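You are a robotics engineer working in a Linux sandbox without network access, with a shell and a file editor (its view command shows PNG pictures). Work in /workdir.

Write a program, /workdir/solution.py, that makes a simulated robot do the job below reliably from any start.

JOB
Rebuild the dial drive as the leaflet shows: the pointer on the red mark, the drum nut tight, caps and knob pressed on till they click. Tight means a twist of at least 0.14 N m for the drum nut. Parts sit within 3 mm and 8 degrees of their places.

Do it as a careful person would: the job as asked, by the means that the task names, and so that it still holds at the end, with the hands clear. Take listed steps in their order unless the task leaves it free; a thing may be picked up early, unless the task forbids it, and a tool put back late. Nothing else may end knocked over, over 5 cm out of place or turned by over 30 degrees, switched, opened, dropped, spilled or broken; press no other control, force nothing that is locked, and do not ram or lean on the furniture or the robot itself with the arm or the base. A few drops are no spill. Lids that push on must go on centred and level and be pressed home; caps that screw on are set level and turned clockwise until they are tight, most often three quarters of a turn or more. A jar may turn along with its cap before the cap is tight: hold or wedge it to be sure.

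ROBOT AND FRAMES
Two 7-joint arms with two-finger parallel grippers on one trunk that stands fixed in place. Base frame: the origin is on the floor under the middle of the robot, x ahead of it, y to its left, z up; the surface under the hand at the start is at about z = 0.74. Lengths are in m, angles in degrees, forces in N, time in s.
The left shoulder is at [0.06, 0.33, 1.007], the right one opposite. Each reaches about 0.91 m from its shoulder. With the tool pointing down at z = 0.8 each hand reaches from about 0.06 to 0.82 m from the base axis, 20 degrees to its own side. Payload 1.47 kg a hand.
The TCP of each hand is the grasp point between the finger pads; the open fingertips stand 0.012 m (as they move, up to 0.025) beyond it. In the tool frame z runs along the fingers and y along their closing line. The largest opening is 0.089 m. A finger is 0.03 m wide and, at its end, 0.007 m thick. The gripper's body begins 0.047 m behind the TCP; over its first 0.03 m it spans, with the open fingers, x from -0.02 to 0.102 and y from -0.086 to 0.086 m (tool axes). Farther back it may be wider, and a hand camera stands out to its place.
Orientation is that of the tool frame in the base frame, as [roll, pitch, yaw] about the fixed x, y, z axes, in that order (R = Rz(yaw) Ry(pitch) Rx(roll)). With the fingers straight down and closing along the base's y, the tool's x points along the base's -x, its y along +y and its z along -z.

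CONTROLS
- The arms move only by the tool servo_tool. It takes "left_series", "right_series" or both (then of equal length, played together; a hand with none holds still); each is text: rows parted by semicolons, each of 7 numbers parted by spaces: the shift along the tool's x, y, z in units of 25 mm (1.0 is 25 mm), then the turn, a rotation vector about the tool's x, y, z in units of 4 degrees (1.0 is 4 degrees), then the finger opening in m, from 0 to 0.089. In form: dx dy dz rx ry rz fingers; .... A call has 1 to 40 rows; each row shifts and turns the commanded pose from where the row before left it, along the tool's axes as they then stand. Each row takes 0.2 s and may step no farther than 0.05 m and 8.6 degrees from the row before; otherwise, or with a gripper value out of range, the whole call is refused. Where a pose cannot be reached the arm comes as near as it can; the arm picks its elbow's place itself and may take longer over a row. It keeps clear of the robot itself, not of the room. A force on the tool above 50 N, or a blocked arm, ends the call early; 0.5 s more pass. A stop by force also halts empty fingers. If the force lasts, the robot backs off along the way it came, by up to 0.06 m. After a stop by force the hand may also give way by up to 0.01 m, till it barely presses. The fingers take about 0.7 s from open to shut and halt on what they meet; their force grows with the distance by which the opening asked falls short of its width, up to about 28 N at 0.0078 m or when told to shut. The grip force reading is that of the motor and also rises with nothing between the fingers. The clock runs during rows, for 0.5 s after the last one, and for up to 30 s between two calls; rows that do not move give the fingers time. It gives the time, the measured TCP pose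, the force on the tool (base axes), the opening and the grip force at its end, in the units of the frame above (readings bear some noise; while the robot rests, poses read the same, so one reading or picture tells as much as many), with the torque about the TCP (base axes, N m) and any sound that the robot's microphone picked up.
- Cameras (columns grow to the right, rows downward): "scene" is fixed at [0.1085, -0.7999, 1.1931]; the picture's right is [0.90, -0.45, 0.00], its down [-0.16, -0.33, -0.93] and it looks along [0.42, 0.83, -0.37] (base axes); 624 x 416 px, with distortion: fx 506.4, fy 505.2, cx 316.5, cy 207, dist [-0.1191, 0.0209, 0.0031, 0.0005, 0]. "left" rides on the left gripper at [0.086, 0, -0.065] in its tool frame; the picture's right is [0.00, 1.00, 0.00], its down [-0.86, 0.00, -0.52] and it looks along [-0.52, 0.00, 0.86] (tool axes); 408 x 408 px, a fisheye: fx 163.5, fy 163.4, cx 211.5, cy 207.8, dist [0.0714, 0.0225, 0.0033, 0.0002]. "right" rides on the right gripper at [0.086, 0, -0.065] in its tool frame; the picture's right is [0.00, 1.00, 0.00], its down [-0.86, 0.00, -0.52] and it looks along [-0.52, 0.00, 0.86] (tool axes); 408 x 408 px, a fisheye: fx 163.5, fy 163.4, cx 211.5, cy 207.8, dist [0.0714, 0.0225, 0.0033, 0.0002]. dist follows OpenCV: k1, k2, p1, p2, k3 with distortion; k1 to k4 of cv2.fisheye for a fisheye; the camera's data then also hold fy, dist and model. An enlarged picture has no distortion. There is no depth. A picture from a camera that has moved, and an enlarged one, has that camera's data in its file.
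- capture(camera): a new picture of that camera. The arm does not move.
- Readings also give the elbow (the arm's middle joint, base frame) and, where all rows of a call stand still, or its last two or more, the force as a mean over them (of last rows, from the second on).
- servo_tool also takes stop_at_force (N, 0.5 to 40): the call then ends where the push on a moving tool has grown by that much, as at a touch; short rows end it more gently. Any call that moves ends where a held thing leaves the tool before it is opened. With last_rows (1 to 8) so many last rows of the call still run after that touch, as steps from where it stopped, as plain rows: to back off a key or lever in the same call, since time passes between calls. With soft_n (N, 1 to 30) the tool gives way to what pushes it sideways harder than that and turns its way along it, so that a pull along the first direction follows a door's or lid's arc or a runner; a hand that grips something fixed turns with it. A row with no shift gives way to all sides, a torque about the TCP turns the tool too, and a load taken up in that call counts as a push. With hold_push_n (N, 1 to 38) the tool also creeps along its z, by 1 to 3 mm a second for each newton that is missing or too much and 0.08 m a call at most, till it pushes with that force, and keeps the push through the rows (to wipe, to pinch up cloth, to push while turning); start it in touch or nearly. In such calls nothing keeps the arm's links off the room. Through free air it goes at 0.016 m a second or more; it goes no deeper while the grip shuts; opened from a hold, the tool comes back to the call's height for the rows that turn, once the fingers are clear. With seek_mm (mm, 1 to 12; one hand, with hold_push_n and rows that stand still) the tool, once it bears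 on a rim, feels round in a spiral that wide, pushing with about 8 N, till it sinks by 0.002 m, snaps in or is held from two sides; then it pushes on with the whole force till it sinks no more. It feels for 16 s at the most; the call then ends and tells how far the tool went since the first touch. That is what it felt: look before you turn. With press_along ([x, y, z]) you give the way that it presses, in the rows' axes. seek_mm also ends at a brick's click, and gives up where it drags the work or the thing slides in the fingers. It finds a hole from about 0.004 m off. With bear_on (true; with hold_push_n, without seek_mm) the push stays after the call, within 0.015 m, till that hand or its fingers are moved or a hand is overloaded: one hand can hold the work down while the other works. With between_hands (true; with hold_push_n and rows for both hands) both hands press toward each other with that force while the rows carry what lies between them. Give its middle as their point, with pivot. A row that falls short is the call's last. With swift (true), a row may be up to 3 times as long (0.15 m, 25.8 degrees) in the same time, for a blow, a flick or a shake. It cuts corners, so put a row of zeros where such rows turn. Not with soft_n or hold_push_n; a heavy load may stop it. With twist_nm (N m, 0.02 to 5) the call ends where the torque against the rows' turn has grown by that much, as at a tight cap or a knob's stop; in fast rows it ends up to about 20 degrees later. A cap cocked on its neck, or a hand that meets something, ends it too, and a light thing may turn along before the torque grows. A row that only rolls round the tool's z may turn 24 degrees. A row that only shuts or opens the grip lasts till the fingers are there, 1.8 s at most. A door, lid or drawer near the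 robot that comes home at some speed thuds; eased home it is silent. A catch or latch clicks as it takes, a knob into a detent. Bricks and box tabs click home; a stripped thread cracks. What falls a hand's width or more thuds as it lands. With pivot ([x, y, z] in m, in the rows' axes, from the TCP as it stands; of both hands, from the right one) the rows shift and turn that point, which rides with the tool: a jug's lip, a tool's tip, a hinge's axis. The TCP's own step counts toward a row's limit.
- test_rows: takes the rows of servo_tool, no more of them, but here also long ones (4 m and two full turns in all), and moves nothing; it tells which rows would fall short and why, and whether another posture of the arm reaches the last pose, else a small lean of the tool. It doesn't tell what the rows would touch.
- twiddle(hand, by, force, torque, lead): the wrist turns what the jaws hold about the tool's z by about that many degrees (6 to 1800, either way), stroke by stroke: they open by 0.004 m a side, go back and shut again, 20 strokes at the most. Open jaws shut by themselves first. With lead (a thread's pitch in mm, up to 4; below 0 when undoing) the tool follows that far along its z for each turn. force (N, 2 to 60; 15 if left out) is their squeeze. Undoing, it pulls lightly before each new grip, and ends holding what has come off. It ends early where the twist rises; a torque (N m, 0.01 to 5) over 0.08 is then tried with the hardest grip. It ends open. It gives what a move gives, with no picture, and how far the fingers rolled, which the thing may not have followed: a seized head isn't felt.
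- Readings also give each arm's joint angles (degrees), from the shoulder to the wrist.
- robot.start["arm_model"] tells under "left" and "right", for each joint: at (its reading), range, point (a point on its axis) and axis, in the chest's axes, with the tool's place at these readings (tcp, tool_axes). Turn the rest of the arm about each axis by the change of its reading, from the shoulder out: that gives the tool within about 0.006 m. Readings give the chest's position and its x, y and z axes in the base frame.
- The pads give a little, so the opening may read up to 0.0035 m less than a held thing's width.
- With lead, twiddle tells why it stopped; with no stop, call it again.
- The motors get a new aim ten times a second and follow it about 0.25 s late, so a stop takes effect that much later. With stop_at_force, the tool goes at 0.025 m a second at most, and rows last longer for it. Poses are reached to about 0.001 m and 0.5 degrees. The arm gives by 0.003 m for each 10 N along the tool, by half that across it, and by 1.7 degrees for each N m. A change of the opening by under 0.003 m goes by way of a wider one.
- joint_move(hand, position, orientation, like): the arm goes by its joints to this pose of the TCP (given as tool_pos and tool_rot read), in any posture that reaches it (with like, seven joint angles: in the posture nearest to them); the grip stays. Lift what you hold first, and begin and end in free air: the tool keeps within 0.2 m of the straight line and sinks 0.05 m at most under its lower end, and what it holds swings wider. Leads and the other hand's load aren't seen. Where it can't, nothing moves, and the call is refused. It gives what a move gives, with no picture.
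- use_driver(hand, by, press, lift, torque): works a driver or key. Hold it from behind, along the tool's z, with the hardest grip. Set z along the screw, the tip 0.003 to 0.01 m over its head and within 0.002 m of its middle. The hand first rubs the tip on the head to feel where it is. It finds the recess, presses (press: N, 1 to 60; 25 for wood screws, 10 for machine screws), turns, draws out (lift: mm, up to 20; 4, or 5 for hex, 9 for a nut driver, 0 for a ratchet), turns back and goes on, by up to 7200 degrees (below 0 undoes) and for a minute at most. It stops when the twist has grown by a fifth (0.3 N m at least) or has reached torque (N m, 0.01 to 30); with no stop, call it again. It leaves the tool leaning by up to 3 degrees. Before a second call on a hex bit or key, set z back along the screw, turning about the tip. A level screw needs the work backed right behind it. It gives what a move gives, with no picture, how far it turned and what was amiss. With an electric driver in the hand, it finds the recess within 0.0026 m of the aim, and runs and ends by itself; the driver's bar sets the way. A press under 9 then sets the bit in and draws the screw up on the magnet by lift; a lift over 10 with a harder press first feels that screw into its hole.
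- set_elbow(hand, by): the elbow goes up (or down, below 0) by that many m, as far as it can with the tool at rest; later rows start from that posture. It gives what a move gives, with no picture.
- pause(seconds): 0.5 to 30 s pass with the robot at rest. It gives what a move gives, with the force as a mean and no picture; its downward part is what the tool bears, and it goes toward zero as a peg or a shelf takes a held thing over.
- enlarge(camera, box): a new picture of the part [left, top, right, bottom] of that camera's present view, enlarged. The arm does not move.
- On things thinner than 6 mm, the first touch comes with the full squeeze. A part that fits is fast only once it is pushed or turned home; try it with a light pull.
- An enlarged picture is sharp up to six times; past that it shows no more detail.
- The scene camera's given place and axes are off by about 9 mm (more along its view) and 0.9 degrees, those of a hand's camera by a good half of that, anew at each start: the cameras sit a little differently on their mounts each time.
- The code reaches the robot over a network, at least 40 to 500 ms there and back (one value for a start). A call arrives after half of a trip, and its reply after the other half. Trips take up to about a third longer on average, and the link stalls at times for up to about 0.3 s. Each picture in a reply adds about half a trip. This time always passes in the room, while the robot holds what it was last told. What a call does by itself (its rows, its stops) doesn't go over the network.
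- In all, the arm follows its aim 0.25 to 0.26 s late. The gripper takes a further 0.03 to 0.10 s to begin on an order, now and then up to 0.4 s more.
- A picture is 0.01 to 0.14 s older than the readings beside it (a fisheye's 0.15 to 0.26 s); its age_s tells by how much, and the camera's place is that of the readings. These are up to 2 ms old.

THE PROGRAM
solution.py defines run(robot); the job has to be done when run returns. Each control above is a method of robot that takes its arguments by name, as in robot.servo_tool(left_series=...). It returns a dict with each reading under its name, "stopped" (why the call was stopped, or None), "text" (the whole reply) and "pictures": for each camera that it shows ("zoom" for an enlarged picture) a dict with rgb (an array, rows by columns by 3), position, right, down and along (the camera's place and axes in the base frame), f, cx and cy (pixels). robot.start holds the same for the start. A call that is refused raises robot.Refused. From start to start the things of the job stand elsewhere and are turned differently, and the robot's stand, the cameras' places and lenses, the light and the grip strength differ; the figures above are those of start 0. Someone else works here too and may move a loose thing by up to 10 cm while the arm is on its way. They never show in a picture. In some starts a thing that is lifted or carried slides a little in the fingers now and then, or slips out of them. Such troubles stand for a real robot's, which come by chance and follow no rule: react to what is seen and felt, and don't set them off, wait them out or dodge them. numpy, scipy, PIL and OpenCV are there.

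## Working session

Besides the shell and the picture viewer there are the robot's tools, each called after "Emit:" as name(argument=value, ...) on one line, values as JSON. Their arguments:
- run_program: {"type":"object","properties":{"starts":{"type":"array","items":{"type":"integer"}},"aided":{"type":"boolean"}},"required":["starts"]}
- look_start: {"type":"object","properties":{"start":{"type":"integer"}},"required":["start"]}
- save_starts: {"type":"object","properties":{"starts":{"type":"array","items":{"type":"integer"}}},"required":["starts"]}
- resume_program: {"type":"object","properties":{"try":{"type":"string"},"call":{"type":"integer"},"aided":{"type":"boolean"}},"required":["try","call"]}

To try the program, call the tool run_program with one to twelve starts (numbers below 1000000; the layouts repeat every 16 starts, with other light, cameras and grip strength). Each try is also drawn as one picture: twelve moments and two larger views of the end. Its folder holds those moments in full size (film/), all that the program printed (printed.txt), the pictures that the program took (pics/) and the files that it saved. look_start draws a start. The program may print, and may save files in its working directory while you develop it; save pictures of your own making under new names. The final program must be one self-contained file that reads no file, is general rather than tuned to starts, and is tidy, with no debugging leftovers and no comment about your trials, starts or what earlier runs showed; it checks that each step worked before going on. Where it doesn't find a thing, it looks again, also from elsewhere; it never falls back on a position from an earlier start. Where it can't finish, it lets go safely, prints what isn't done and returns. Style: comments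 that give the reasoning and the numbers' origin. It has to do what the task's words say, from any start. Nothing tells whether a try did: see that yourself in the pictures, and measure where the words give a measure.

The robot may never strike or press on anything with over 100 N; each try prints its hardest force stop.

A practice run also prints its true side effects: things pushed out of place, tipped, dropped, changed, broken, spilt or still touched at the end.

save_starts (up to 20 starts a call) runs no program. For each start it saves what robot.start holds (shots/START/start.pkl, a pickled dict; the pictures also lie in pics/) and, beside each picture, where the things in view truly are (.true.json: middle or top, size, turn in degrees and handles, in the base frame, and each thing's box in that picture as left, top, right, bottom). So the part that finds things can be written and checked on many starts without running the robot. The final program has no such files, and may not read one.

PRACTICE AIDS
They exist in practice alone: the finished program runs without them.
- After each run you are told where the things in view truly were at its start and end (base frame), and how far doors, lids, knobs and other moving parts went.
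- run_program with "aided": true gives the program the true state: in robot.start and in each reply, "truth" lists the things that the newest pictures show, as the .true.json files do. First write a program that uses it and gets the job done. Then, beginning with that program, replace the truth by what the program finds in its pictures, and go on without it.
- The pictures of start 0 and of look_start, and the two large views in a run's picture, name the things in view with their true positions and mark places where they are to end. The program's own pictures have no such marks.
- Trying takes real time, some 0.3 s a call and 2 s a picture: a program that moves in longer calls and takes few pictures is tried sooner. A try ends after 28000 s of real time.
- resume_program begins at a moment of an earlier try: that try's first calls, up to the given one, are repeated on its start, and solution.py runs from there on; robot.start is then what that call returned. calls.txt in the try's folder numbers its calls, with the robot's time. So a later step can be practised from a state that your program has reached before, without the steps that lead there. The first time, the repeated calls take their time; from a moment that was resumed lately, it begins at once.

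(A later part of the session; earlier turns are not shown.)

```bash
cd /workdir; sed -n 1,300p dev/src/80_job.py
```

```text
# ---------------------------------------------------------------- looking

class Observer:
    """Moves the arms about, one at a time, and keeps the picture of the bench up to date."""

    def __init__(self, robot):
        self.robot, self.fitted = robot, {}
        self.arms = [Arm(robot, "left"), Arm(robot, "right")]
        self.out = list(self.arms)  # the arms that are over the board
        self.bench, self.red_mark = None, None
        self.missing = collections.Counter({PULLEY: 3, CAP: 3, POINTER: 1, FLYWHEEL: 1, DRUM: 1, KNOB: 1, NUT: 1})
        self.surveys = 0

    def drive(self, arm, goal):
        """Travel just high enough.  An arm that falls short twice has wound itself up and gets a fresh posture."""
        for attempt in range(3):
            try:
                return arm.travel(goal, Terrain(self.bench).safe_height(arm, goal))
            except OutOfReach:
                if attempt == 2:
                    arm.unreached.append(goal)
                    raise
            if attempt == 1:
                arm.line(shift(z=0.04) @ arm.aim)
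                arm.line(shift(*0.1 * unit(arm.shoulder - arm.aim[:3, 3]) + 0.05 * UP) @ arm.aim)
                point = (0.42, arm.sign * 0.2, 1.04)
                arm.reset_posture(hand_frame(point, arm.yaw_for(point, 50)))

    def park(self, arm):
        point = (0.27, arm.sign * 0.56, 1.06)
        self.drive(arm, hand_frame(point, arm.yaw_for(point, 40)))
        self.out.remove(arm)

    def go(self, arm, goal):
        for other in list(self.out):
            if other is not arm:
                self.park(other)
        self.out = [arm]
        self.drive(arm, goal)

    def choice_of_arms(self):
        """The arms with their handicaps: the one that is out already goes first."""
        return [(arm, 0.0 if arm in self.out else 0.6) for arm in self.arms]

    def face(self, point, distance, roll=30, lean=0, arm=None, unlike=()):
        """Aim a camera at the point, at about this roll and lean, and from another side than the `unlike` views."""
        terrain, options = Terrain(self.bench), []
        for candidate, handicap in [(arm, 0.0)] if arm else self.choice_of_arms():
            for change, back in itertools.product(range(-80, 121, 20), (0, 0.04)):
                frames = candidate.frames_to_see(point, distance + back, roll + change, lean)
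                cost = terrain.cost(candidate, frames, (OPEN,)) + 0.3 * np.arange(len(frames))
                for view in unlike:
                    cost += 20 * np.maximum(-(frames @ CAMERA)[:, :3, 2] @ unit(view.eye - point) - 0.8, 0)
                cost += handicap + abs(change) / 40 + back / 0.04
                options.append((cost.min(), candidate, frames[cost.argmin()]))
        cost, arm, frame = min(options, key=lambda option: option[0])
        if cost == np.inf:
            raise Trouble(f"no camera gets a view of {np.round(point, 3)}")
        if not arm.load:
            arm.gap_asked = OPEN
        self.go(arm, frame)
        return arm

    def see(self, point, distance, radius, *how, **more):
        return self.face(point, distance, *how, **more).look(point, radius)

    def get_bearings(self):
        """Find the chassis and the board from high up, then calibrate both cameras on the dial."""
        views = []
        for ahead, aside in ((0.48, 0.17), (0.38, 0.2), (0.56, 0.2)):
            for arm in self.arms:
                point = (ahead, arm.sign * aside - 0.04, 1.06)
                arm.reset_posture(hand_frame(point, arm.yaw_for(point, 30)))
            views += [arm.look((ahead + 0.09, arm.pose[1, 3] - arm.sign * 0.03, TABLE_Z), 0.28) for arm in self.arms]
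            middle = (0.57, -0.05, TABLE_Z + BOARD_THICK + PLATE_THICK)
            score, chassis = max((search_dial(view, middle, 0.3, range(0, 360, 6), 4 * MM) for view in views[-2:]),
                                 key=lambda found: found[0])
            if score > 0.45:  # the chassis scores 0.55 to 0.7, other things about 0.25
                break
        else:
            raise Trouble("the chassis is nowhere to be seen")
        self.bench, sightings = Bench(chassis, find_board(views, chassis)), []
        for arm in self.arms:
            count = 0
            for roll, lean, along in ((25, 8, 0), (30, -30, 1), (90, 0, -1), (150, -8, 1), (60, -15, -1), (120, -15, 0),
                                      (200, 0, 0), (45, 0, 1)):
                # Without a shift along the dial, a turn of the camera would pass for one of the chassis.
                self.face(apply(chassis, DIAL_MIDDLE + (0.08 * along, 0, 0)), 0.21, roll, lean, arm)
                view = arm.look(apply(chassis, DIAL_MIDDLE), 0.1)
                found = find_dial(view, chassis, 0.03, rises=range(-12, 13, 6))  # as much as a mount can be off
                if found:
                    sightings.append((view, found[1]))
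                    chassis = self.bench.chassis = calibrate(chassis if sightings[1:] else found[0], sightings)[0]
                    count += 1
                if count == 5:
                    break
            if count < 3:
                raise Trouble(f"the {arm.side} camera does not make out the dial")
        marks = [find_red_mark(view, chassis) for view, _ in sightings]
        if not any(mark is not None for mark in marks):
            raise Trouble("the red mark is not to be seen")
        self.red_mark = np.median([mark for mark in marks if mark is not None])
        self.bench.board = find_board(views, chassis)

    def survey(self):
        """Look over the board and 0.1 m round it for the parts that are still missing, in twelve pictures
        that overlap.  Each new survey looks from other sides."""
        near_roll, far_roll, ahead = ((90, 30, 0), (140, 70, 0.02), (50, 110, -0.02))[self.surveys % 3]
        self.surveys += 1
        views = []
        for arm in sorted(self.arms, key=lambda arm: arm not in self.out):
            for column, rows in ((1, (-1, 0, 1)), (1 / 3, (1, 0, -1))):
                for row in rows:
                    point = apply(self.bench.board, (ahead + 0.15 * row, arm.sign * column * 0.265, 0))
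                    views.append(self.see(point, 0.29, 0.125, near_roll if row < 0 else far_roll, -10, arm))
        self.bench.board = refine_board(self.bench.board, views)
        self.bench.take_stock(views, +self.missing)

    def replace(self, thing, seen):
        self.bench.loose = [other for other in self.bench.loose if other is not thing] + [seen] * bool(seen)

    def inspect(self, thing):
        """Look at a part closely, from two sides unless it plainly lies flat.  Returns it, or None if it is not there."""
        kind, point, others = thing.shape, thing.middle, self.bench.things(thing)
        views = []
        for _ in range(2):
            views.append(self.see(point, 0.17, kind.radius + 0.025, unlike=views))
            evidence, seen = self.bench.recognise(kind, views, point, 0.018, 6, others, thing)
            if seen.flat and evidence > 0.68:
                break
        else:
            for rival in +self.missing:
                rival_evidence, rival_seen = self.bench.recognise(rival, views, point, 0.018, 4, others)
                if rival_evidence > evidence + 0.08:
                    evidence, seen = rival_evidence, rival_seen
        seen.views = views
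        if evidence < 0.42 or seen.overlap(others[2:]) > 0.15:
            seen = None
        self.replace(thing, seen)
        return seen if seen and seen.shape is kind else None

    def find(self, kind):
        """A loose part of this kind; of several, the rightmost, as the axles are filled from the right."""
        for surveys in range(4):
            if surveys:
                self.survey()
            while True:
                things = [thing for thing in self.bench.loose if thing.shape is kind]
                leads = [thing for thing in self.bench.leads if thing.shape is kind]
                if not things and not leads:
                    break
                thing = min(things, key=lambda thing: thing.middle[1]) if things else leads[0]
                if not things:
                    self.bench.leads.remove(thing)
                elif thing.views or thing.flat and tilt(thing.pose) < 1:
                    return thing
                thing = self.inspect(thing)
                if thing:
                    return thing
        raise GiveUp(f"no {kind.name} is to be found")

    def in_the_way(self, arm):
        return self.bench.fitted + ([Thing(arm.load.shape, arm.pose @ arm.load.pose)] if arm.load else [])

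    def update_chassis(self, frame, points):
        """Take a new sighting over where it differs by more than a single picture's error."""
        if np.linalg.norm(apply(frame @ inv(self.bench.chassis), points) - points, axis=-1).max() > 0.9 * MM:
            self.bench.move_chassis(frame)

    def locate_chassis(self, arm=None):
        """Look at the dial where it was, and if it is not there, all round from higher up."""
        guess = self.bench.chassis
        for roll in (30, 100, 60):
            view = self.see(apply(guess, DIAL_MIDDLE), 0.21, 0.1, roll, 0, arm)
            found = find_dial(view, guess, 0.02, self.in_the_way(view.arm))
            if found:
                return self.update_chassis(place_chassis(view, *found), apply(guess, [axle.foot for axle in AXLES]))
            view = self.see(guess[:3, 3], 0.36, 0.24, roll, -10, arm)
            guess = search_dial(view, guess[:3, 3], 0.13, range(0, 360, 6), 4 * MM)[1]
        raise Trouble("the chassis is not where it was, and cannot be found")

    def glance_at_dial(self, arm, point):
        """Check without moving where the chassis stands near this point.  False if enough of the dial should be
        in sight, and is not."""
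        chassis, things = self.bench.chassis, self.in_the_way(arm)
        along = np.clip(apply(inv(chassis), point)[0], -0.04, 0.04)
        view = arm.look(apply(chassis, DIAL_MIDDLE + (along, 0, 0)), 0.075)
        match = lock_on_dial(view, chassis, things, rough=False)
        if match:
            self.update_chassis(place_chassis(view, chassis, match), point)
        return bool(match) or (dial_marks_in_sight(view, chassis, things) & DIAL_TICKS).sum() < 14

    def check_load(self, arm):
        """See how the part sits in the fingers now.  The pads centre it and square it up, so it can only have
        slid or pitched between them, and it slides downward rather than sideways.  What shows along the
        closing line is the camera's error."""
        kind, expected = arm.load.shape, Thing(arm.load.shape, arm.pose @ arm.load.pose)
        view = arm.look(expected.middle, kind.radius + 0.012)
        closing = arm.pose[:3, 1]
        level = unit(np.cross(closing, UP))
        down = np.cross(closing, level)
        freedom = np.array([np.r_[way, 0, 0, 0] for way in (level, down, closing)] + [np.r_[0, 0, 0, closing]])
        rated = []
        for slide, pitch in itertools.product((0, 3, 6, 9, -3), (0, -12, 12)):
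            start = shift(*expected.middle + slide * MM * down) @ turn(closing, pitch) @ shift(*-expected.middle)
            seen = fit(Thing(kind, start @ expected.pose), [view], (), freedom, stay=(0.3, 0, 0.3, 0))
            rated.append((seen.evidence([view]) - 0.002 * seen.turn_from(expected), seen))
        evidence, seen = max(rated, key=lambda item: item[0])
        if evidence > 0.3:
            arm.load = Thing(kind, inv(arm.pose) @ shift(*closing * ((expected.middle - seen.middle) @ closing)) @ seen.pose)
        return evidence > 0.3

    def check_seat(self, views, kind, seat):
        """The part on its seat as the pictures show it, or None.  A post leaves it free to rise and little else;
        on the rail it can also slide and rock."""
        others = [thing for thing in self.bench.fitted if np.linalg.norm(thing.pose[:2, 3] - seat[:2, 3]) > MM
                  or thing.pose[2, 3] > seat[2, 3] + MM] + [Thing(FITTINGS, self.bench.chassis)]
        freedom = np.array([np.r_[way, 0, 0, 0] for way in seat[:3, :3].T] + [np.r_[0, 0, 0, seat[:3, 1]]])
        firm = 20 if len(views) == 1 else 1  # one picture hardly tells a rise from a shift
        freedom, stay, slides = (freedom[:3], (firm, firm, 0), [0]) if kind.round else (freedom, (1, firm, 0, 0), (0, -4, 4))
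        tried = [fit(Thing(kind, seat @ shift(slide * MM, 0, rise * MM)), views, others, freedom, stay=stay)
                 for rise in (0, 3, 6, 9) for slide in slides]
        seen = max(tried, key=lambda thing: thing.evidence(views, others))
        seen.views = views
        return seen if seen.evidence(views, others) > 0.4 else None


# ---------------------------------------------------------------- fitting the parts

# The leaflet's steps 2 to 6: the part, its post, and the height of its underside above the plate in mm.
def steps_of_leaflet(chassis):
    axles = sorted(AXLES, key=lambda post: apply(chassis, post.foot)[1])
    return ([(PULLEY, axle, 6) for axle in axles] + [(CAP, axle, 15) for axle in axles] + [(POINTER, None, 2.5)]
            + [(FLYWHEEL, DRIVE_SHAFT, 4), (DRUM, DRUM_SHAFT, 6), (KNOB, DRIVE_SHAFT, 18), (NUT, DRUM_SHAFT, 26)])


HOVER = 12 * MM  # more than a part can slide and still be held


class Fitter(Observer):
    def seat(self, step):
        _, post, height = step
        foot = post.foot if post else np.array([self.red_mark, RAIL_Y, 0])
        return self.bench.chassis @ shift(*foot + height * MM * UP)

    def resting_places(self, terrain, kind):
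        spots = terrain.free_spots(kind.radius + 8 * MM, self.arms, 4)
        if not spots:
            raise GiveUp(f"there is no room on the board for the {kind.name}")
        return resting_poses(kind, spots)

    def plan(self, thing, seat):
        """How to take the part, and whether it can go straight to its seat or is better put down once more."""
        kind, terrain, arms = thing.shape, Terrain(self.bench, thing), self.choice_of_arms()
        direct = plan_move(terrain, arms, thing, spun(kind, seat))
        if direct.cost < 4:
            return direct, True
        poses, costs = self.resting_places(terrain, kind)
        relay = plan_move(terrain, arms, thing, poses, costs)
        onward = plan_move(terrain, arms, Thing(kind, poses[0]), spun(kind, seat))
        if min(direct.cost, relay.cost) == np.inf:
            self.replace(thing, None)
            raise Trouble(f"the fingers find no way to take the {kind.name}")
        return (direct, True) if direct.cost < relay.cost + onward.cost else (relay, False)

    def pick(self, thing, seat):
        """Take the part.  Returns the arm, and whether the grip suits the seat."""
        kind = thing.shape
        for _ in range(3):
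            plan, direct = self.plan(thing, seat)
            arm, hand = plan.arm, plan.start @ plan.grip
            arm.gap_asked = plan.width + SPARE + 0.02  # wide enough to see all of the part
            top = apply(thing.pose, kind.sample)[:, 2].max()
            tips = apply(hand, hand_points(plan.width)[0])[:, 2].min()
            self.go(arm, shift(z=max(0.03, top + 0.015 - tips)) @ hand)
            # Someone may have moved it meanwhile, so the last look comes from just above.
            view, others = arm.look(thing.middle, kind.radius + 0.02), self.bench.things(thing)
            views = thing.views[-2:] + [view]
            _, seen = self.bench.recognise(kind, views, thing.middle, 0.012, 4, others, thing)
            if seen.evidence([view], others) < (0.5 if seen.flat else 0.35):
                self.replace(thing, None)
                raise Trouble(f"the {kind.name} is not where it was")
            seen.views, before = views, thing
            self.replace(thing, seen)
            thing = seen
            if seen.flat != before.flat or seen.turn_from(before) > 12:
                thing = self.inspect(seen)
                if not thing:
                    raise Trouble(f"the {kind.name} does not lie as it seemed to")
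                continue
            start = aligned(kind, seen.pose, plan.start)
            hand = start @ plan.grip
            if np.isfinite(Terrain(self.bench, thing).cost(arm, hand[None], (plan.width, plan.width + SPARE))[0]):
                break
        else:
            raise Trouble(f"no grip on the {kind.name} holds up at a closer look")
        self.bench.failed.append(hand)
        arm.gap_asked = plan.width + SPARE
        above = shift(z=top + 5 * MM - tips) @ hand
        arm.line(shift(z=arm.aim[2, 3] - above[2, 3]) @ above)
```

```bash
cd /workdir; sed -n 300,570p dev/src/80_job.py; cat dev/d_log.py; cat dev/ctx.sh dev/span.sh dev/build.sh
```

```text
        arm.line(shift(z=arm.aim[2, 3] - above[2, 3]) @ above)
        arm.line(above, hold=2)
        arm.home_in(above, 0.7 * MM)
        if arm.line(hand, 0.004, stop_at_force=6) and arm.pose[2, 3] > hand[2, 3] + 1.2 * MM:
            raise Trouble(f"a finger met something beside the {kind.name}")
        arm.home_in(hand, 0.7 * MM)
        arm.fingers(0)
        if not -3.5 * MM < arm.gap - plan.width < 1.5 * MM:  # the pads give by up to 3.5 mm
            raise Trouble(f"the fingers closed to {arm.gap / MM:.1f} mm on the {kind.name}")
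        self.bench.failed.pop()
        self.replace(thing, None)
        arm.width = plan.width
        arm.load = Thing(kind, shift(*(inv(arm.pose) @ hand)[:3, 3] * (1, 0, 1)) @ inv(plan.grip))
        return arm, direct

    def carry(self, arm, poses, extra, height):
        """Bring the load to this height above the best of the poses.  Returns that pose, or None if none suits."""
        cost, pose = best_poses(Terrain(self.bench), arm, poses, extra, arm.width, inv(arm.load.pose)[None])
        if cost[0] == np.inf:
            return None
        self.go(arm, shift(z=height) @ pose[0] @ inv(arm.load.pose))
        self.still_holding(arm)
        return pose[0]

    def still_holding(self, arm):
        if arm.gap < arm.width - 4 * MM:
            name, arm.load = arm.load.shape.name, None
            raise Trouble(f"the {name} slipped out of the fingers")

    def lower(self, arm, hand, force):
        """Down until the load bears with this force; where it binds sideways, give way and go on.
        Returns how far the hand is still above its goal."""
        arm.rest()
        weight = arm.force
        for _ in range(4):
            arm.line(shift(z=hand[2, 3] - 4 * MM - arm.aim[2, 3]) @ arm.aim, 0.002, stop_at_force=force)
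            sideways = (arm.force - weight) * (1, 1, 0)
            if arm.pose[2, 3] < hand[2, 3] + 1.6 * MM or np.linalg.norm(sideways) < 1.5:
                break
            arm.line(shift(*0.15 * MM * sideways) @ arm.aim, hold=1)  # the arm gives 0.15 mm a newton across the tool
        return arm.pose[2, 3] - hand[2, 3]

    def let_go(self, arm):
        """Open, and rise until the fingers are clear of the part."""
        top = apply(arm.pose @ arm.load.pose, arm.load.shape.sample)[:, 2].max()
        arm.fingers(arm.width + SPARE)
        arm.load = None
        tips = apply(arm.pose, hand_points(arm.width)[0])[:, 2].min()
        arm.line(shift(z=max(0.0, top - tips) + 0.012) @ arm.aim, 0.008)

    def set_down(self, arm):
        """Put the load down on a free spot of the board, as upright as the grip allows."""
        kind = arm.load.shape
        for _ in range(2):
            poses, costs = self.resting_places(Terrain(self.bench), kind)
            pose = self.carry(arm, poses, costs, HOVER)
            before = arm.load
            if pose is not None:
                self.check_load(arm)
                if apart(before.pose, arm.load.pose)[1] < 6:
                    break
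        else:  # just as it hangs
            held = arm.pose @ arm.load.pose
            lowest = apply(held, kind.surface)[:, 2].min()
            pose = shift(*(poses[0] - held)[:2, 3], self.bench.board[2, 3] - lowest) @ held
            self.go(arm, shift(z=3 * HOVER) @ pose @ inv(arm.load.pose))
        self.lower(arm, pose @ inv(arm.load.pose), 3)
        self.let_go(arm)
        thing = self.bench.laid_flat(Thing(kind, pose))
        thing.flat = tilt(pose) < 1
        self.bench.loose.append(thing)

    def insert(self, arm, step):
        """Put the load on its post or on the rail, and press it home if it is one that clicks."""
        kind, post, height = step
        entry = (post.top if post else RAIL_HEIGHT) - height * MM  # how far it slides on
        lost = False
        for attempt in range(5):
            if lost:
                self.locate_chassis(arm)
            if self.carry(arm, spun(kind, self.seat(step)), 0.0, entry + HOVER) is None:
                return False
            if not self.glance_at_dial(arm, self.seat(step)[:3, 3]) and not lost:
                lost = True
                continue
            if not self.check_load(arm):
                raise Trouble(f"the {kind.name} does not sit in the fingers as it was taken")
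            hand = aligned(kind, self.seat(step), arm.pose @ arm.load.pose) @ inv(arm.load.pose)
            if Terrain(self.bench).cost(arm, hand[None], (arm.width, arm.width + SPARE))[0] == np.inf:
                lost = False
                continue
            above = shift(z=entry + 3 * MM) @ hand
            arm.line(shift(z=HOVER - 3 * MM) @ above)
            arm.line(above, 0.004, stop_at_force=5)
            arm.home_in(above, 0.4 * MM)
            arm.heard = ""
            left = self.lower(arm, hand, 5)
            if left > entry - 3 * MM and attempt:
                arm.play([], hold=2, hold_push_n=8, seek_mm=4, press_along=(-arm.pose[2, :3]).tolist())
                arm.aim = arm.pose
                left = self.lower(arm, hand, 5)
            self.still_holding(arm)
            if left < entry - 3 * MM and arm.reply["stopped"]:
                break
            arm.line(shift(z=entry + HOVER - left) @ arm.aim, 0.005, hold=1)
            lost = not lost
        else:
            raise Trouble(f"the {kind.name} does not go on")
        for force in (14, 24) if kind in (CAP, KNOB) else ():
            if not clicked(arm):  # the arm gives 0.3 mm a newton along the tool
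                arm.line(shift(z=-2 * MM - 0.3 * MM * force) @ arm.aim, 0.001, stop_at_force=force)
        self.let_go(arm)
        return True

    def best_frame(self, frames_for, gap):
        """The arm and hand frame that suit best, of those that the function offers each arm."""
        terrain, options = Terrain(self.bench), []
        for arm, handicap in self.choice_of_arms():
            frames = np.array(frames_for(arm))
            cost = terrain.cost(arm, shift(z=0.02) @ frames, (gap,)) + handicap
            options.append((cost.min(), arm, frames[cost.argmin()]))
        cost, arm, frame = min(options, key=lambda option: option[0])
        if cost == np.inf:
            raise GiveUp("neither arm reaches the chassis there")
        return arm, frame

    def press(self, thing):
        """Press on a cap or the knob with the shut fingers: with their middle, or at a lean with their low corner."""
        top = apply(thing.pose, thing.shape.height * UP)
        arm, hand = self.best_frame(lambda arm: [
            hand_frame(top, arm.yaw_for(top, roll), lean) @ shift(-0.014 * bool(lean), 0, -fingertip(0))
            for lean in (0, 10, 20) for roll in (30, 60, 90)], 0.0)
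        arm.gap_asked = 0.0
        self.go(arm, shift(z=0.012) @ hand)
        arm.home_in(shift(z=0.012) @ hand, 0.7 * MM)
        arm.heard = ""
        self.lower(arm, shift(z=-4 * MM) @ hand, 4)
        for force in (18, 32):
            if not clicked(arm):
                arm.line(shift(z=-2 * MM - 0.3 * MM * force) @ arm.aim, 0.001, stop_at_force=force)
        arm.line(shift(z=0.025) @ arm.aim, 0.008)
        arm.fingers(0.05)
        return arm

    def tighten(self, step, nut):
        """Screw the nut down.  The thread's pitch is 1 mm; 0.2 N m leaves a margin over the 0.14 asked for."""
        for _ in range(7):
            # The fingertips stay 2.5 mm above the knurl's lower edge, well clear of the drum's hub.
            point = np.r_[nut.pose[:2, 3], nut.pose[2, 3] + 6.5 * MM + fingertip(0.022)]
            arm, hand = self.best_frame(lambda arm: [hand_frame(point, arm.yaw_for(point, 50))], 0.034)
            arm.gap_asked = 0.034
            self.go(arm, shift(z=0.015) @ hand)
            arm.home_in(shift(z=0.015) @ hand, 0.7 * MM)
            if arm.line(hand, 0.004, stop_at_force=6):
                raise Trouble("a finger met something beside the nut")
            arm.home_in(hand, 0.35 * MM)
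            reply = arm.note(arm.robot.twiddle(hand=arm.side, by=1800, force=20, torque=0.2, lead=1.0))
            arm.aim = arm.pose
            arm.line(shift(z=0.02) @ arm.aim, 0.008)
            nut = self.examine(step, arm)
            if not nut:
                raise Trouble("the nut has come off its shaft")
            if "torque" in (reply["stopped"] or "") and seated(nut, self.seat(step)):
                return True
        raise GiveUp("the nut does not screw down")

    def examine(self, step, arm=None):
        """The part on its seat, or None.  Unless one picture shows it well seated, the chassis is located anew,
        as pressing can shift it, and a second picture is taken from the side."""
        kind = step[0]
        point, radius = apply(self.seat(step), kind.middle), kind.radius + 0.02
        views = [arm.look(point, radius) if arm else self.see(point, 0.17, radius)]
        self.glance_at_dial(views[0].arm, point)
        seen = self.check_seat(views, kind, self.seat(step))
        if not (seated(seen, self.seat(step)) or kind is NUT and seen and seen.evidence(views) > 0.6):
            self.locate_chassis()
            views.append(self.see(apply(self.seat(step), kind.middle), 0.17, radius, 70, unlike=views))
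            seen = self.check_seat(views, kind, self.seat(step))
        return seen

    def finish(self, step, arm=None):
        """Check the part, and press or screw it home.  Returns whether it is fitted."""
        kind = step[0]
        for attempt in range(3):
            heard = arm and clicked(arm)
            seen, seat = self.examine(step, arm), self.seat(step)
            if not seen:
                return False
            if kind is NUT:
                return self.tighten(step, seen)
            if seated(seen, seat) and (heard or attempt or kind not in (CAP, KNOB)):
                return True
            if attempt == 2 or np.linalg.norm((seen.pose - seat)[:2, 3]) > 1.8 * MM:
                break
            arm = self.press(seen)
        self.bench.loose.append(seen)  # to be taken off and put on anew
        return False

    def free_hands(self):
        for arm in list(self.out):
            if arm.load and arm.gap > arm.width - 4 * MM:
                self.set_down(arm)
            arm.load = None
            arm.fingers(max(arm.gap + SPARE, arm.gap_asked))
            arm.line(shift(z=0.03) @ arm.aim, 0.01)

    def do(self, step):
        kind, upset = step[0], False
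        for _ in range(12):
            try:
                if upset:
                    self.free_hands()
                    self.locate_chassis()
                    if self.finish(step):
                        break
                    self.survey()
                    upset = False
                arm, direct = self.pick(self.find(kind), self.seat(step))
                if not (direct and self.insert(arm, step)):
                    self.set_down(arm)
                elif self.finish(step, arm):
                    break
                elif sum(thing.shape is kind for thing in self.bench.loose) < self.missing[kind]:
                    raise Trouble(f"the {kind.name} is not on its seat")
            except (Trouble, self.robot.Refused) as trouble:
                print(f"{kind.name}: {trouble}; looking again")
                upset = True
        else:
            raise GiveUp(f"the {kind.name} could not be fitted")
        self.fitted[step] = Thing(kind, self.seat(step))
        self.bench.fitted.append(self.fitted[step])
        self.missing[kind] -= 1

    def rebuild(self):
        self.get_bearings()
        self.survey()
        steps = steps_of_leaflet(self.bench.chassis)
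        for step in steps:
            self.do(step)
        # The pointer alone is not held by anything, and the fingers have since worked next to it.
        step = next(step for step in steps if step[0] is POINTER)
        self.locate_chassis()
        if not seated(self.examine(step), self.seat(step)):
            self.bench.fitted.remove(self.fitted.pop(step))
            self.missing[POINTER] += 1
            if not self.finish(step):
                self.do(step)


def seated(thing, seat):
    """Within 1.8 mm and 5 degrees: the job allows 3 mm and 8 degrees, and the pictures err by up to 1 mm."""
    return bool(thing) and np.all(np.less(apart(thing.pose, seat), (1.8 * MM, 5)))


def clicked(arm):
    return "snap" in arm.heard or "click" in arm.heard


def run(robot):
    fitter = Fitter(robot)
    try:
        fitter.rebuild()
    except (GiveUp, Trouble, robot.Refused) as why:
        print(f"Stopped, as {why}.  Not fitted:", ", ".join(kind.name for kind in fitter.missing.elements()))
        fitter.free_hands()
    for arm in list(fitter.out):
        fitter.park(arm)

# ---- dev logging
import pickle, time, traceback
np.set_printoptions(precision=2,suppress=True,linewidth=200)
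LIMIT=1400; MAXT=4; TROUBLES=[]
_print=print
def print(*a): TROUBLES.append(a); say('PRINT',*a); _print(*a)
TEXTS=[]; LOG=[]; TAG=['']; F=[None]; CLOCK=[0.]
def say(*a): open('log.txt','a').write(f"{CLOCK[0]:6.1f} "+' '.join(str(x) for x in a)+'\n')
def keep(tag,v,**k):
    LOG.append(dict(tag=tag,side=v.arm.side,hand=v.hand,gap=v.gap,mount=v.arm.mount.copy(),t=CLOCK[0],truth=v.truth,pic=dict(rgb=v.rgb,f=v.f,cx=v.middle[0],cy=v.middle[1],position=v.given[:3,3],right=v.given[:3,0],down=v.given[:3,1],along=v.given[:3,2]),**k))
class Spy:
    def __init__(s,r): s.r=r; s.start=r.start; s.Refused=r.Refused; s.last={}; s.n=0
    def __getattr__(s,n):
        f=getattr(s.r,n)
        def g(**k):
            if CLOCK[0]>LIMIT or len(TROUBLES)>MAXT: raise SystemExit('limit')
            r=f(**k); s.last=r; s.n+=1; CLOCK[0]=r.get('clock',CLOCK[0])
            side='left' if 'left_series' in k else 'right' if 'right_series' in k else k.get('hand')
            o={a:b for a,b in k.items() if 'series' not in a and a not in('press_along','hand','position','orientation','like')}
            if side and (set(o)-{'stop_at_force'} or r.get('stopped') or r.get('heard')): say(f'      #{s.n}',n.replace('servo_tool',''),side[0],o,'z%.1f'%(r[side+'_tool_pos'][2]*1000),'F',r[side+'_wrist_force'],'gap',r[side+'_finger_gap'],('STOP' if 'as much as was asked' in r['stopped'] else r['stopped'][:120]) if r.get('stopped') else '',r.get('heard') or '',r.get('fingers rolled',''))
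            if n=='twiddle' or 'seek_mm' in k: say('TEXT',[l for l in r['text'].split('\n') if not l.startswith(('left_','right_','chest','clock'))],r[side+'_torque'])
            return r
        return g
def tell(x):
    if isinstance(x,Thing): return f"<{getattr(x.shape,'name','?')} {(x.middle*1000).round(1)} t{tilt(x.pose):.0f}{'F' if x.flat else ''}>"
    if isinstance(x,Plan): return 'NOPLAN' if x.arm is None else f"Plan {x.cost:.1f}{x.arm.side[0]} w{x.width*1000:.0f} a{180-tilt(x.grip):.0f} h{180-tilt(x.start@x.grip):.0f} r{x.arm.posture(x.start@x.grip)[2]:.0f} x{apply(inv(x.grip),(0,0,.007))[0]*1000:.0f}"
    if isinstance(x,tuple): return '('+' '.join(map(tell,x))+')'
    if isinstance(x,Arm): return x.side[0]
    if isinstance(x,(float,np.floating)): return f'{x:.4g}'
    if isinstance(x,(Kind,Post)): return x.name
    if isinstance(x,np.ndarray): return str((x[:3,3]*1000).round(1)) if x.shape==(4,4) else ''
    return str(x) if x is None or isinstance(x,(bool,int,str)) else ''
def watch(cls,name,pre=None,post=None):
    f=getattr(cls,name)
    def g(s,*a,**k):
        TAG.append(name); st=pre(s,*a) if pre else None
        try: r=f(s,*a,**k)
        except Exception as e: say('  '*(len(TAG)-2)+name,'RAISED',repr(e)[:200]); raise
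        finally: TAG.pop()
        say('  '*(len(TAG)-1)+name,*[tell(x) for x in a[:2]],'->',tell(r),post(s,st,r,*a) if post else '')
        return r
    setattr(cls,name,g)
_look=Arm.look
def look(a,p,r):
    v=_look(a,p,r); v.truth=a.robot.last.get('truth'); b=F[0].bench
    keep(TAG[-1],v,point=np.array(p),load=a.load and (a.load.shape.name,a.load.pose),chassis=b and b.chassis,call=a.robot.n); return v
Arm.look=look
watch(Observer,'get_bearings',post=lambda s,*a:f"ch {tell(s.bench.chassis)} {heading(s.bench.chassis[:3,0]):.1f} mark {s.red_mark*1000:.1f} "+str([(a.mount[:3,3]*1000).round(1) for a in s.arms]))
watch(Observer,'survey',post=lambda s,*a:f"board {tell(s.bench.board)} "+' '.join(map(tell,s.bench.loose))+' LEADS %d'%len(s.bench.leads))
for n in('inspect','locate_chassis'): watch(Observer,n)
watch(Observer,'check_seat',post=lambda s,st,r,v,k,seat:r and f"off {((r.pose-seat)[:3,3]*1000).round(1)} ang {apart(r.pose,seat)[1]:.1f} ev {r.evidence(v):.2f}")
watch(Observer,'check_load',pre=lambda s,a:a.load,post=lambda s,st,r,a:f"moved {((a.load.middle-st.middle)*1000).round(1)} pitch {apart(a.load.pose,st.pose)[1]:.1f}")
_pc=place_chassis
def place_chassis(v,ch,m):
    r=_pc(v,ch,m); say('      chassis seen',((r-ch)[:2,3]*1000).round(2),'%.2f'%wrap(heading(r[:3,0])-heading(ch[:3,0])),len(m[0])); return r
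watch(Observer,'glance_at_dial')
_rec=Bench.recognise
def rec(s,k,V,*a):
    r=_rec(s,k,V,*a)
    if TAG[-1]!='survey': say('      recognise',len(V),tell(r))
    return r
Bench.recognise=rec
for n in('plan','pick','set_down','insert','press','tighten','finish','free_hands','lower'): watch(Fitter,n)
watch(Fitter,'do',post=lambda s,*a:[np.round(a.joints).astype(int) for a in s.out])
_tr=Arm.travel
def tr(a,g,h):
    a0=a.aim; j0=a.reply[a.side+'_joint angles']; n=len(TEXTS)
    try: _tr(a,g,h)
    except Trouble:
        say('TRAVEL',tell(a0),tell(g),'h%.3f'%h,'got',tell(a.pose),'ang %.1f'%apart(g,a.pose)[1],'post',[[round(float(x),3) for x in a.posture(q)[1:]] for q in(a0,g)],j0,a.reply[a.side+'_joint angles']); raise
Arm.travel=tr
_Fi=Fitter.__init__
def Fi(s,r): F[0]=s; _Fi(s,r)
Fitter.__init__=Fi
def wrapped(body,robot):
    t0=time.process_time()
    try: body(Spy(robot))
    except BaseException as e: say('EXC',traceback.format_exc()); print('EXC',repr(e))
    b=F[0].bench
    import resource; say('END cpu %.0f rss %d'%(time.process_time()-t0,resource.getrusage(0).ru_maxrss//1024))
    pickle.dump(dict(log=LOG,things=robot.start.get('truth'),chassis=b and b.chassis,board=b and b.board,mounts={a.side:a.mount for a in F[0].arms}),open('data.pkl','wb'))
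_run=run
def run(robot): wrapped(_run,robot)
#!/bin/bash
# ctx.sh run start before after [max]
f=$(ls /workdir/runs/$1_start$2/log.txt); grep -B$3 -A$4 -m${5:-9} PRINT $f | sed 's/  */ /g; s/axle at the dial.s //; s/stop_at_force/sf/' | cut -c1-${W:-170}
#!/bin/bash
awk -v a=$3 -v b=$4 '$1>=a && $1<=b' /workdir/runs/$1_start$2/log.txt | sed 's/  */ /g; s/axle at the dial.s //; s/stop_at_force/sf/' | cut -c1-${W:-170}
#!/bin/bash
# build.sh [driver]: concatenates src (and a dev driver that overrides run)
cd /workdir/dev; cat src/*.py > lib.py; cat lib.py "$@" > ../solution.py; python3 -m py_compile ../solution.py
```

```bash
cd /workdir; grep -n "do \|STOP.*N\|force" runs/019_start32/log.txt | grep -v "stop_at_force" | cut -c1-170 | head -30; echo; grep -n "POINTER\|pointer" runs/019_start32/log.txt | cut -c1-200 | head -50
```

```text
19: 192.2 do (pulley axle at the dial's high end 6) -> None [array([  24,   49,  -19,   71,   16,   62, -112])]
41: 278.7 do (pulley middle axle 6) -> None [array([  29,   46,  -11,   75,    9,   60, -139])]
48: 318.5       #173  r {} z806.9 F [0.7, 0.1, 1.0] gap 0.0315 stopped in row 4 (right hand): the force on the tool passed its limit at 52 N (the readings are from after 
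68: 382.5 do (pulley axle at the dial's low end 6) -> None [array([ 38,  61, -22,  53,  26,  54, -18])]
83: 423.6 do (cap axle at the dial's high end 15) -> None [array([  16,   47,   -7,   73,    5,   60, -136])]
98: 462.3 do (cap middle axle 15) -> None [array([  24,   45,   -3,   77,    2,   58, -134])]
113: 516.6 do (cap axle at the dial's low end 15) -> None [array([  23,   50,    4,   74,  -17,   37, -148])]
198: 883.9 do RAISED GiveUp('the pointer could not be fitted')

2: 114.1 survey -> None board [ 586.  -114.6  750.9] <flywheel [ 556.9 -259.1  757.9] t0F> <cap [452.2 -74.5 756.9] t0F> <cap [ 459.1 -152.4  756.9] t0F> <knob [ 544.9 -162.3  760.9] t0F> <nut [426.1 
114: 516.6     plan <pointer [489.   82.5 759.4] t0F> [728.1 -32.  773.4] -> (Plan 0.1l w26 a0 h0 r36 x0 False) 
115: 526.8       recognise 1 (0.8612 <pointer [488.6  83.1 759.4] t0F>)
116: 544.1   pick <pointer [489.   82.5 759.4] t0F> [728.1 -32.  773.4] -> (l False) 
121: 555.0     plan <pointer [506.1  -4.5 759.4] t0F> [728.1 -32.  773.4] -> (Plan 0.0l w26 a0 h0 r47 x0 False) 
122: 559.7       recognise 1 (0.8348 <pointer [505.6  -5.2 759.4] t0F>)
123: 574.9   pick <pointer [506.1  -4.5 759.4] t0F> [728.1 -32.  773.4] -> (l False) 
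128: 585.3     plan <pointer [506.1  -4.5 759.4] t0F> [728.1 -32.  773.4] -> (Plan 0.0l w26 a0 h0 r47 x0 False) 
129: 589.7       recognise 1 (0.8055 <pointer [506.1  -5.5 759.4] t0F>)
130: 601.6   pick <pointer [506.1  -4.5 759.4] t0F> [728.1 -32.  773.4] -> (l False) 
135: 612.3     plan <pointer [506.1  -4.5 759.4] t0F> [728.1 -32.  773.4] -> (Plan 0.0l w26 a0 h0 r47 x0 False) 
136: 616.9       recognise 1 (0.7952 <pointer [505.7  -3.  759.4] t0F>)
137: 625.9   pick <pointer [506.1  -4.5 759.4] t0F> [728.1 -32.  773.4] -> (l False) 
142: 636.2     plan <pointer [506.1  -4.5 759.4] t0F> [728.1 -32.  773.4] -> (Plan 0.0l w26 a0 h0 r47 x0 False) 
143: 640.8       recognise 1 (0.8388 <pointer [505.9  -4.5 759.4] t0F>)
144: 652.2   pick <pointer [506.1  -4.5 759.4] t0F> [728.1 -32.  773.4] -> (l False) 
149: 662.8     plan <pointer [506.1  -4.5 759.4] t0F> [728.1 -32.  773.4] -> (Plan 0.0l w26 a0 h0 r47 x0 False) 
150: 667.5       recognise 1 (0.8528 <pointer [505.7  -4.7 759.4] t0F>)
151: 683.9   pick <pointer [506.1  -4.5 759.4] t0F> [728.1 -32.  773.4] -> (l False) 
156: 694.8     plan <pointer [506.1  -4.5 759.4] t0F> [728.1 -32.  773.4] -> (Plan 0.0l w26 a0 h0 r47 x0 False) 
157: 699.5       recognise 1 (0.7473 <pointer [505.7  -3.2 759.4] t0F>)
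158: 717.0   pick <pointer [506.1  -4.5 759.4] t0F> [728.1 -32.  773.4] -> (l False) 
163: 727.7     plan <pointer [506.1  -4.5 759.4] t0F> [728.1 -32.  773.4] -> (Plan 0.0l w26 a0 h0 r47 x0 False) 
164: 732.6       recognise 1 (0.7896 <pointer [507.6  -4.6 759.4] t0F>)
165: 748.1   pick <pointer [506.1  -4.5 759.4] t0F> [728.1 -32.  773.4] -> (l False) 
170: 759.0     plan <pointer [506.1  -4.5 759.4] t0F> [728.1 -32.  773.4] -> (Plan 0.0l w26 a0 h0 r47 x0 False) 
171: 764.4       recognise 1 (0.8095 <pointer [504.9  -4.7 759.4] t0F>)
172: 778.2   pick <pointer [506.1  -4.5 759.4] t0F> [728.1 -32.  773.4] -> (l False) 
177: 789.2     plan <pointer [506.1  -4.5 759.4] t0F> [728.1 -32.  773.4] -> (Plan 0.0l w26 a0 h0 r47 x0 False) 
178: 794.9       recognise 1 (0.8268 <pointer [505.8  -5.3 759.4] t0F>)
179: 810.1   pick <pointer [506.1  -4.5 759.4] t0F> [728.1 -32.  773.4] -> (l False) 
184: 822.6     plan <pointer [506.1  -4.5 759.4] t0F> [728.1 -32.  773.4] -> (Plan 0.0l w26 a0 h0 r47 x0 False) 
185: 829.8       recognise 1 (0.7538 <pointer [506.   -4.3 759.4] t0F>)
186: 842.6   pick <pointer [506.1  -4.5 759.4] t0F> [728.1 -32.  773.4] -> (l False) 
191: 854.9     plan <pointer [506.1  -4.5 759.4] t0F> [728.1 -32.  773.4] -> (Plan 0.0l w26 a0 h0 r47 x0 False) 
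192: 861.6       recognise 1 (0.8094 <pointer [505.8  -3.9 759.4] t0F>)
193: 871.6   pick <pointer [506.1  -4.5 759.4] t0F> [728.1 -32.  773.4] -> (l False) 
198: 883.9 do RAISED GiveUp('the pointer could not be fitted')
199: 883.9 PRINT Stopped, as the pointer could not be fitted.  Not fitted: pointer, flywheel, drum, knob, nut
```

```bash
cd /workdir; grep -n "pointer" runs/019_start47/log.txt | cut -c1-200 | head -40; grep -h TEXT runs/019*/log.txt | cut -c1-400
```

```text
2: 154.7 survey -> None board [533.5 -15.6 751.8] <drum [ 693.4 -212.6  761.8] t0F> <cap [462.1 215.9 757.8] t0F> <cap [622.2 178.6 757.8] t0F> <pulley [373.6  26.4 760.3] t16> <knob [ 466.8 -155.4  7
36: 315.7   survey -> None board [533.7 -15.2 751.8] <cap [461.9 216.1 757.8] t0F> <knob [ 466.7 -155.5  761.8] t0F> <cap [622.3 178.8 757.8] t0F> <pulley [679.5  31.1 756.3] t0F> <drum [ 693.6 -212.3
110: 536.7     plan <pointer [406.5 226.4 760.3] t0F> [526.6  80.6 774.3] -> (Plan 0.1l w16 a0 h0 r71 x-0 False) 
111: 546.2       recognise 1 (0.7662 <pointer [406.5 225.  760.3] t0F>)
112: 562.3   pick <pointer [406.5 226.4 760.3] t0F> [526.6  80.6 774.3] -> (l False) 
117: 574.7     plan <pointer [613.7   4.6 760.3] t0F> [526.6  80.6 774.3] -> (Plan 0.0l w16 a0 h0 r50 x-0 False) 
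118: 579.4       recognise 1 (0.7714 <pointer [612.4   3.7 760.3] t0F>)
119: 592.0   pick <pointer [613.7   4.6 760.3] t0F> [526.6  80.6 774.3] -> (l False) 
124: 602.8     plan <pointer [613.7   4.6 760.3] t0F> [526.6  80.6 774.3] -> (Plan 0.0l w16 a0 h0 r50 x-0 False) 
125: 607.5       recognise 1 (0.7588 <pointer [612.8   4.5 760.3] t0F>)
126: 618.1   pick <pointer [613.7   4.6 760.3] t0F> [526.6  80.6 774.3] -> (l False) 
131: 628.7     plan <pointer [613.7   4.6 760.3] t0F> [526.6  80.6 774.3] -> (Plan 0.0l w16 a0 h0 r50 x-0 False) 
132: 633.6       recognise 1 (0.761 <pointer [613.8   4.3 760.3] t0F>)
133: 644.3   pick <pointer [613.7   4.6 760.3] t0F> [526.6  80.6 774.3] -> (l False) 
138: 655.4     plan <pointer [613.7   4.6 760.3] t0F> [526.6  80.6 774.3] -> (Plan 0.0l w16 a0 h0 r50 x-0 False) 
139: 660.2       recognise 1 (0.7818 <pointer [614.3   4.  760.3] t0F>)
140: 672.4   pick <pointer [613.7   4.6 760.3] t0F> [526.6  80.6 774.3] -> (l False) 
145: 683.1     plan <pointer [613.7   4.6 760.3] t0F> [526.6  80.6 774.3] -> (Plan 0.0l w16 a0 h0 r50 x-0 False) 
146: 687.8       recognise 1 (0.8047 <pointer [615.1   6.5 760.3] t0F>)
147: 702.1   pick <pointer [613.7   4.6 760.3] t0F> [526.6  80.6 774.3] -> (l False) 
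152: 712.7     plan <pointer [613.7   4.6 760.3] t0F> [526.6  80.6 774.3] -> (Plan 0.0l w16 a0 h0 r50 x-0 False) 
153: 717.5       recognise 1 (0.8003 <pointer [614.4   5.1 760.3] t0F>)
154: 727.3   pick <pointer [613.7   4.6 760.3] t0F> [526.6  80.6 774.3] -> (l False) 
159: 738.1     plan <pointer [613.7   4.6 760.3] t0F> [526.6  80.6 774.3] -> (Plan 0.0l w16 a0 h0 r50 x-0 False) 
160: 743.1       recognise 1 (0.7655 <pointer [614.8   4.2 760.3] t0F>)
161: 758.6   pick <pointer [613.7   4.6 760.3] t0F> [526.6  80.6 774.3] -> (l False) 
166: 769.4     plan <pointer [613.7   4.6 760.3] t0F> [526.6  80.6 774.3] -> (Plan 0.0l w16 a0 h0 r50 x-0 False) 
167: 774.2       recognise 1 (0.7965 <pointer [613.6   5.8 760.3] t0F>)
168: 786.8   pick <pointer [613.7   4.6 760.3] t0F> [526.6  80.6 774.3] -> (l False) 
173: 797.5     plan <pointer [613.7   4.6 760.3] t0F> [526.6  80.6 774.3] -> (Plan 0.0l w16 a0 h0 r50 x-0 False) 
174: 802.2       recognise 1 (0.7834 <pointer [614.7   4.8 760.3] t0F>)
175: 813.5   pick <pointer [613.7   4.6 760.3] t0F> [526.6  80.6 774.3] -> (l False) 
180: 824.6     plan <pointer [613.7   4.6 760.3] t0F> [526.6  80.6 774.3] -> (Plan 0.0l w16 a0 h0 r50 x-0 False) 
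181: 830.6       recognise 1 (0.7545 <pointer [614.4   5.  760.3] t0F>)
182: 843.7   pick <pointer [613.7   4.6 760.3] t0F> [526.6  80.6 774.3] -> (l False) 
187: 855.5     plan <pointer [613.7   4.6 760.3] t0F> [526.6  80.6 774.3] -> (Plan 0.0l w16 a0 h0 r50 x-0 False) 
188: 860.5       recognise 1 (0.7617 <pointer [613.9   5.  760.3] t0F>)
189: 876.0   pick <pointer [613.7   4.6 760.3] t0F> [526.6  80.6 774.3] -> (l False) 
194: 888.3 do RAISED GiveUp('the pointer could not be fitted')
195: 888.3 PRINT Stopped, as the pointer could not be fitted.  Not fitted: pointer, flywheel, drum, knob, nut
 848.5 TEXT ['fingers rolled: 1100.0', 'strokes: 7'] [0.02, 0.01, 0.0]
 937.7 TEXT ['fingers rolled: 1071.0', 'strokes: 8', 'stopped: the twist at the wrist rose to the torque asked for'] [-0.02, 0.0, -0.05]
 792.4 TEXT ['fingers rolled: 1210.0', 'strokes: 7'] [-0.04, -0.01, -0.01]
 880.1 TEXT ['fingers rolled: 956.0', 'strokes: 7', 'stopped: the twist at the wrist rose to the torque asked for'] [0.02, 0.01, -0.02]
 705.2 TEXT ['fingers rolled: 1190.0', 'strokes: 7'] [0.0, -0.01, 0.0]
 798.8 TEXT ['fingers rolled: 972.0', 'strokes: 8', 'stopped: the twist at the wrist rose to the torque asked for'] [-0.03, 0.0, 0.01]
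 862.3 TEXT ['fingers rolled: 1210.0', 'strokes: 7'] [0.03, 0.01, 0.03]
 939.2 TEXT ['fingers rolled: 982.0', 'strokes: 7', 'stopped: the twist at the wrist rose to the torque asked for'] [0.04, 0.03, 0.02]
```

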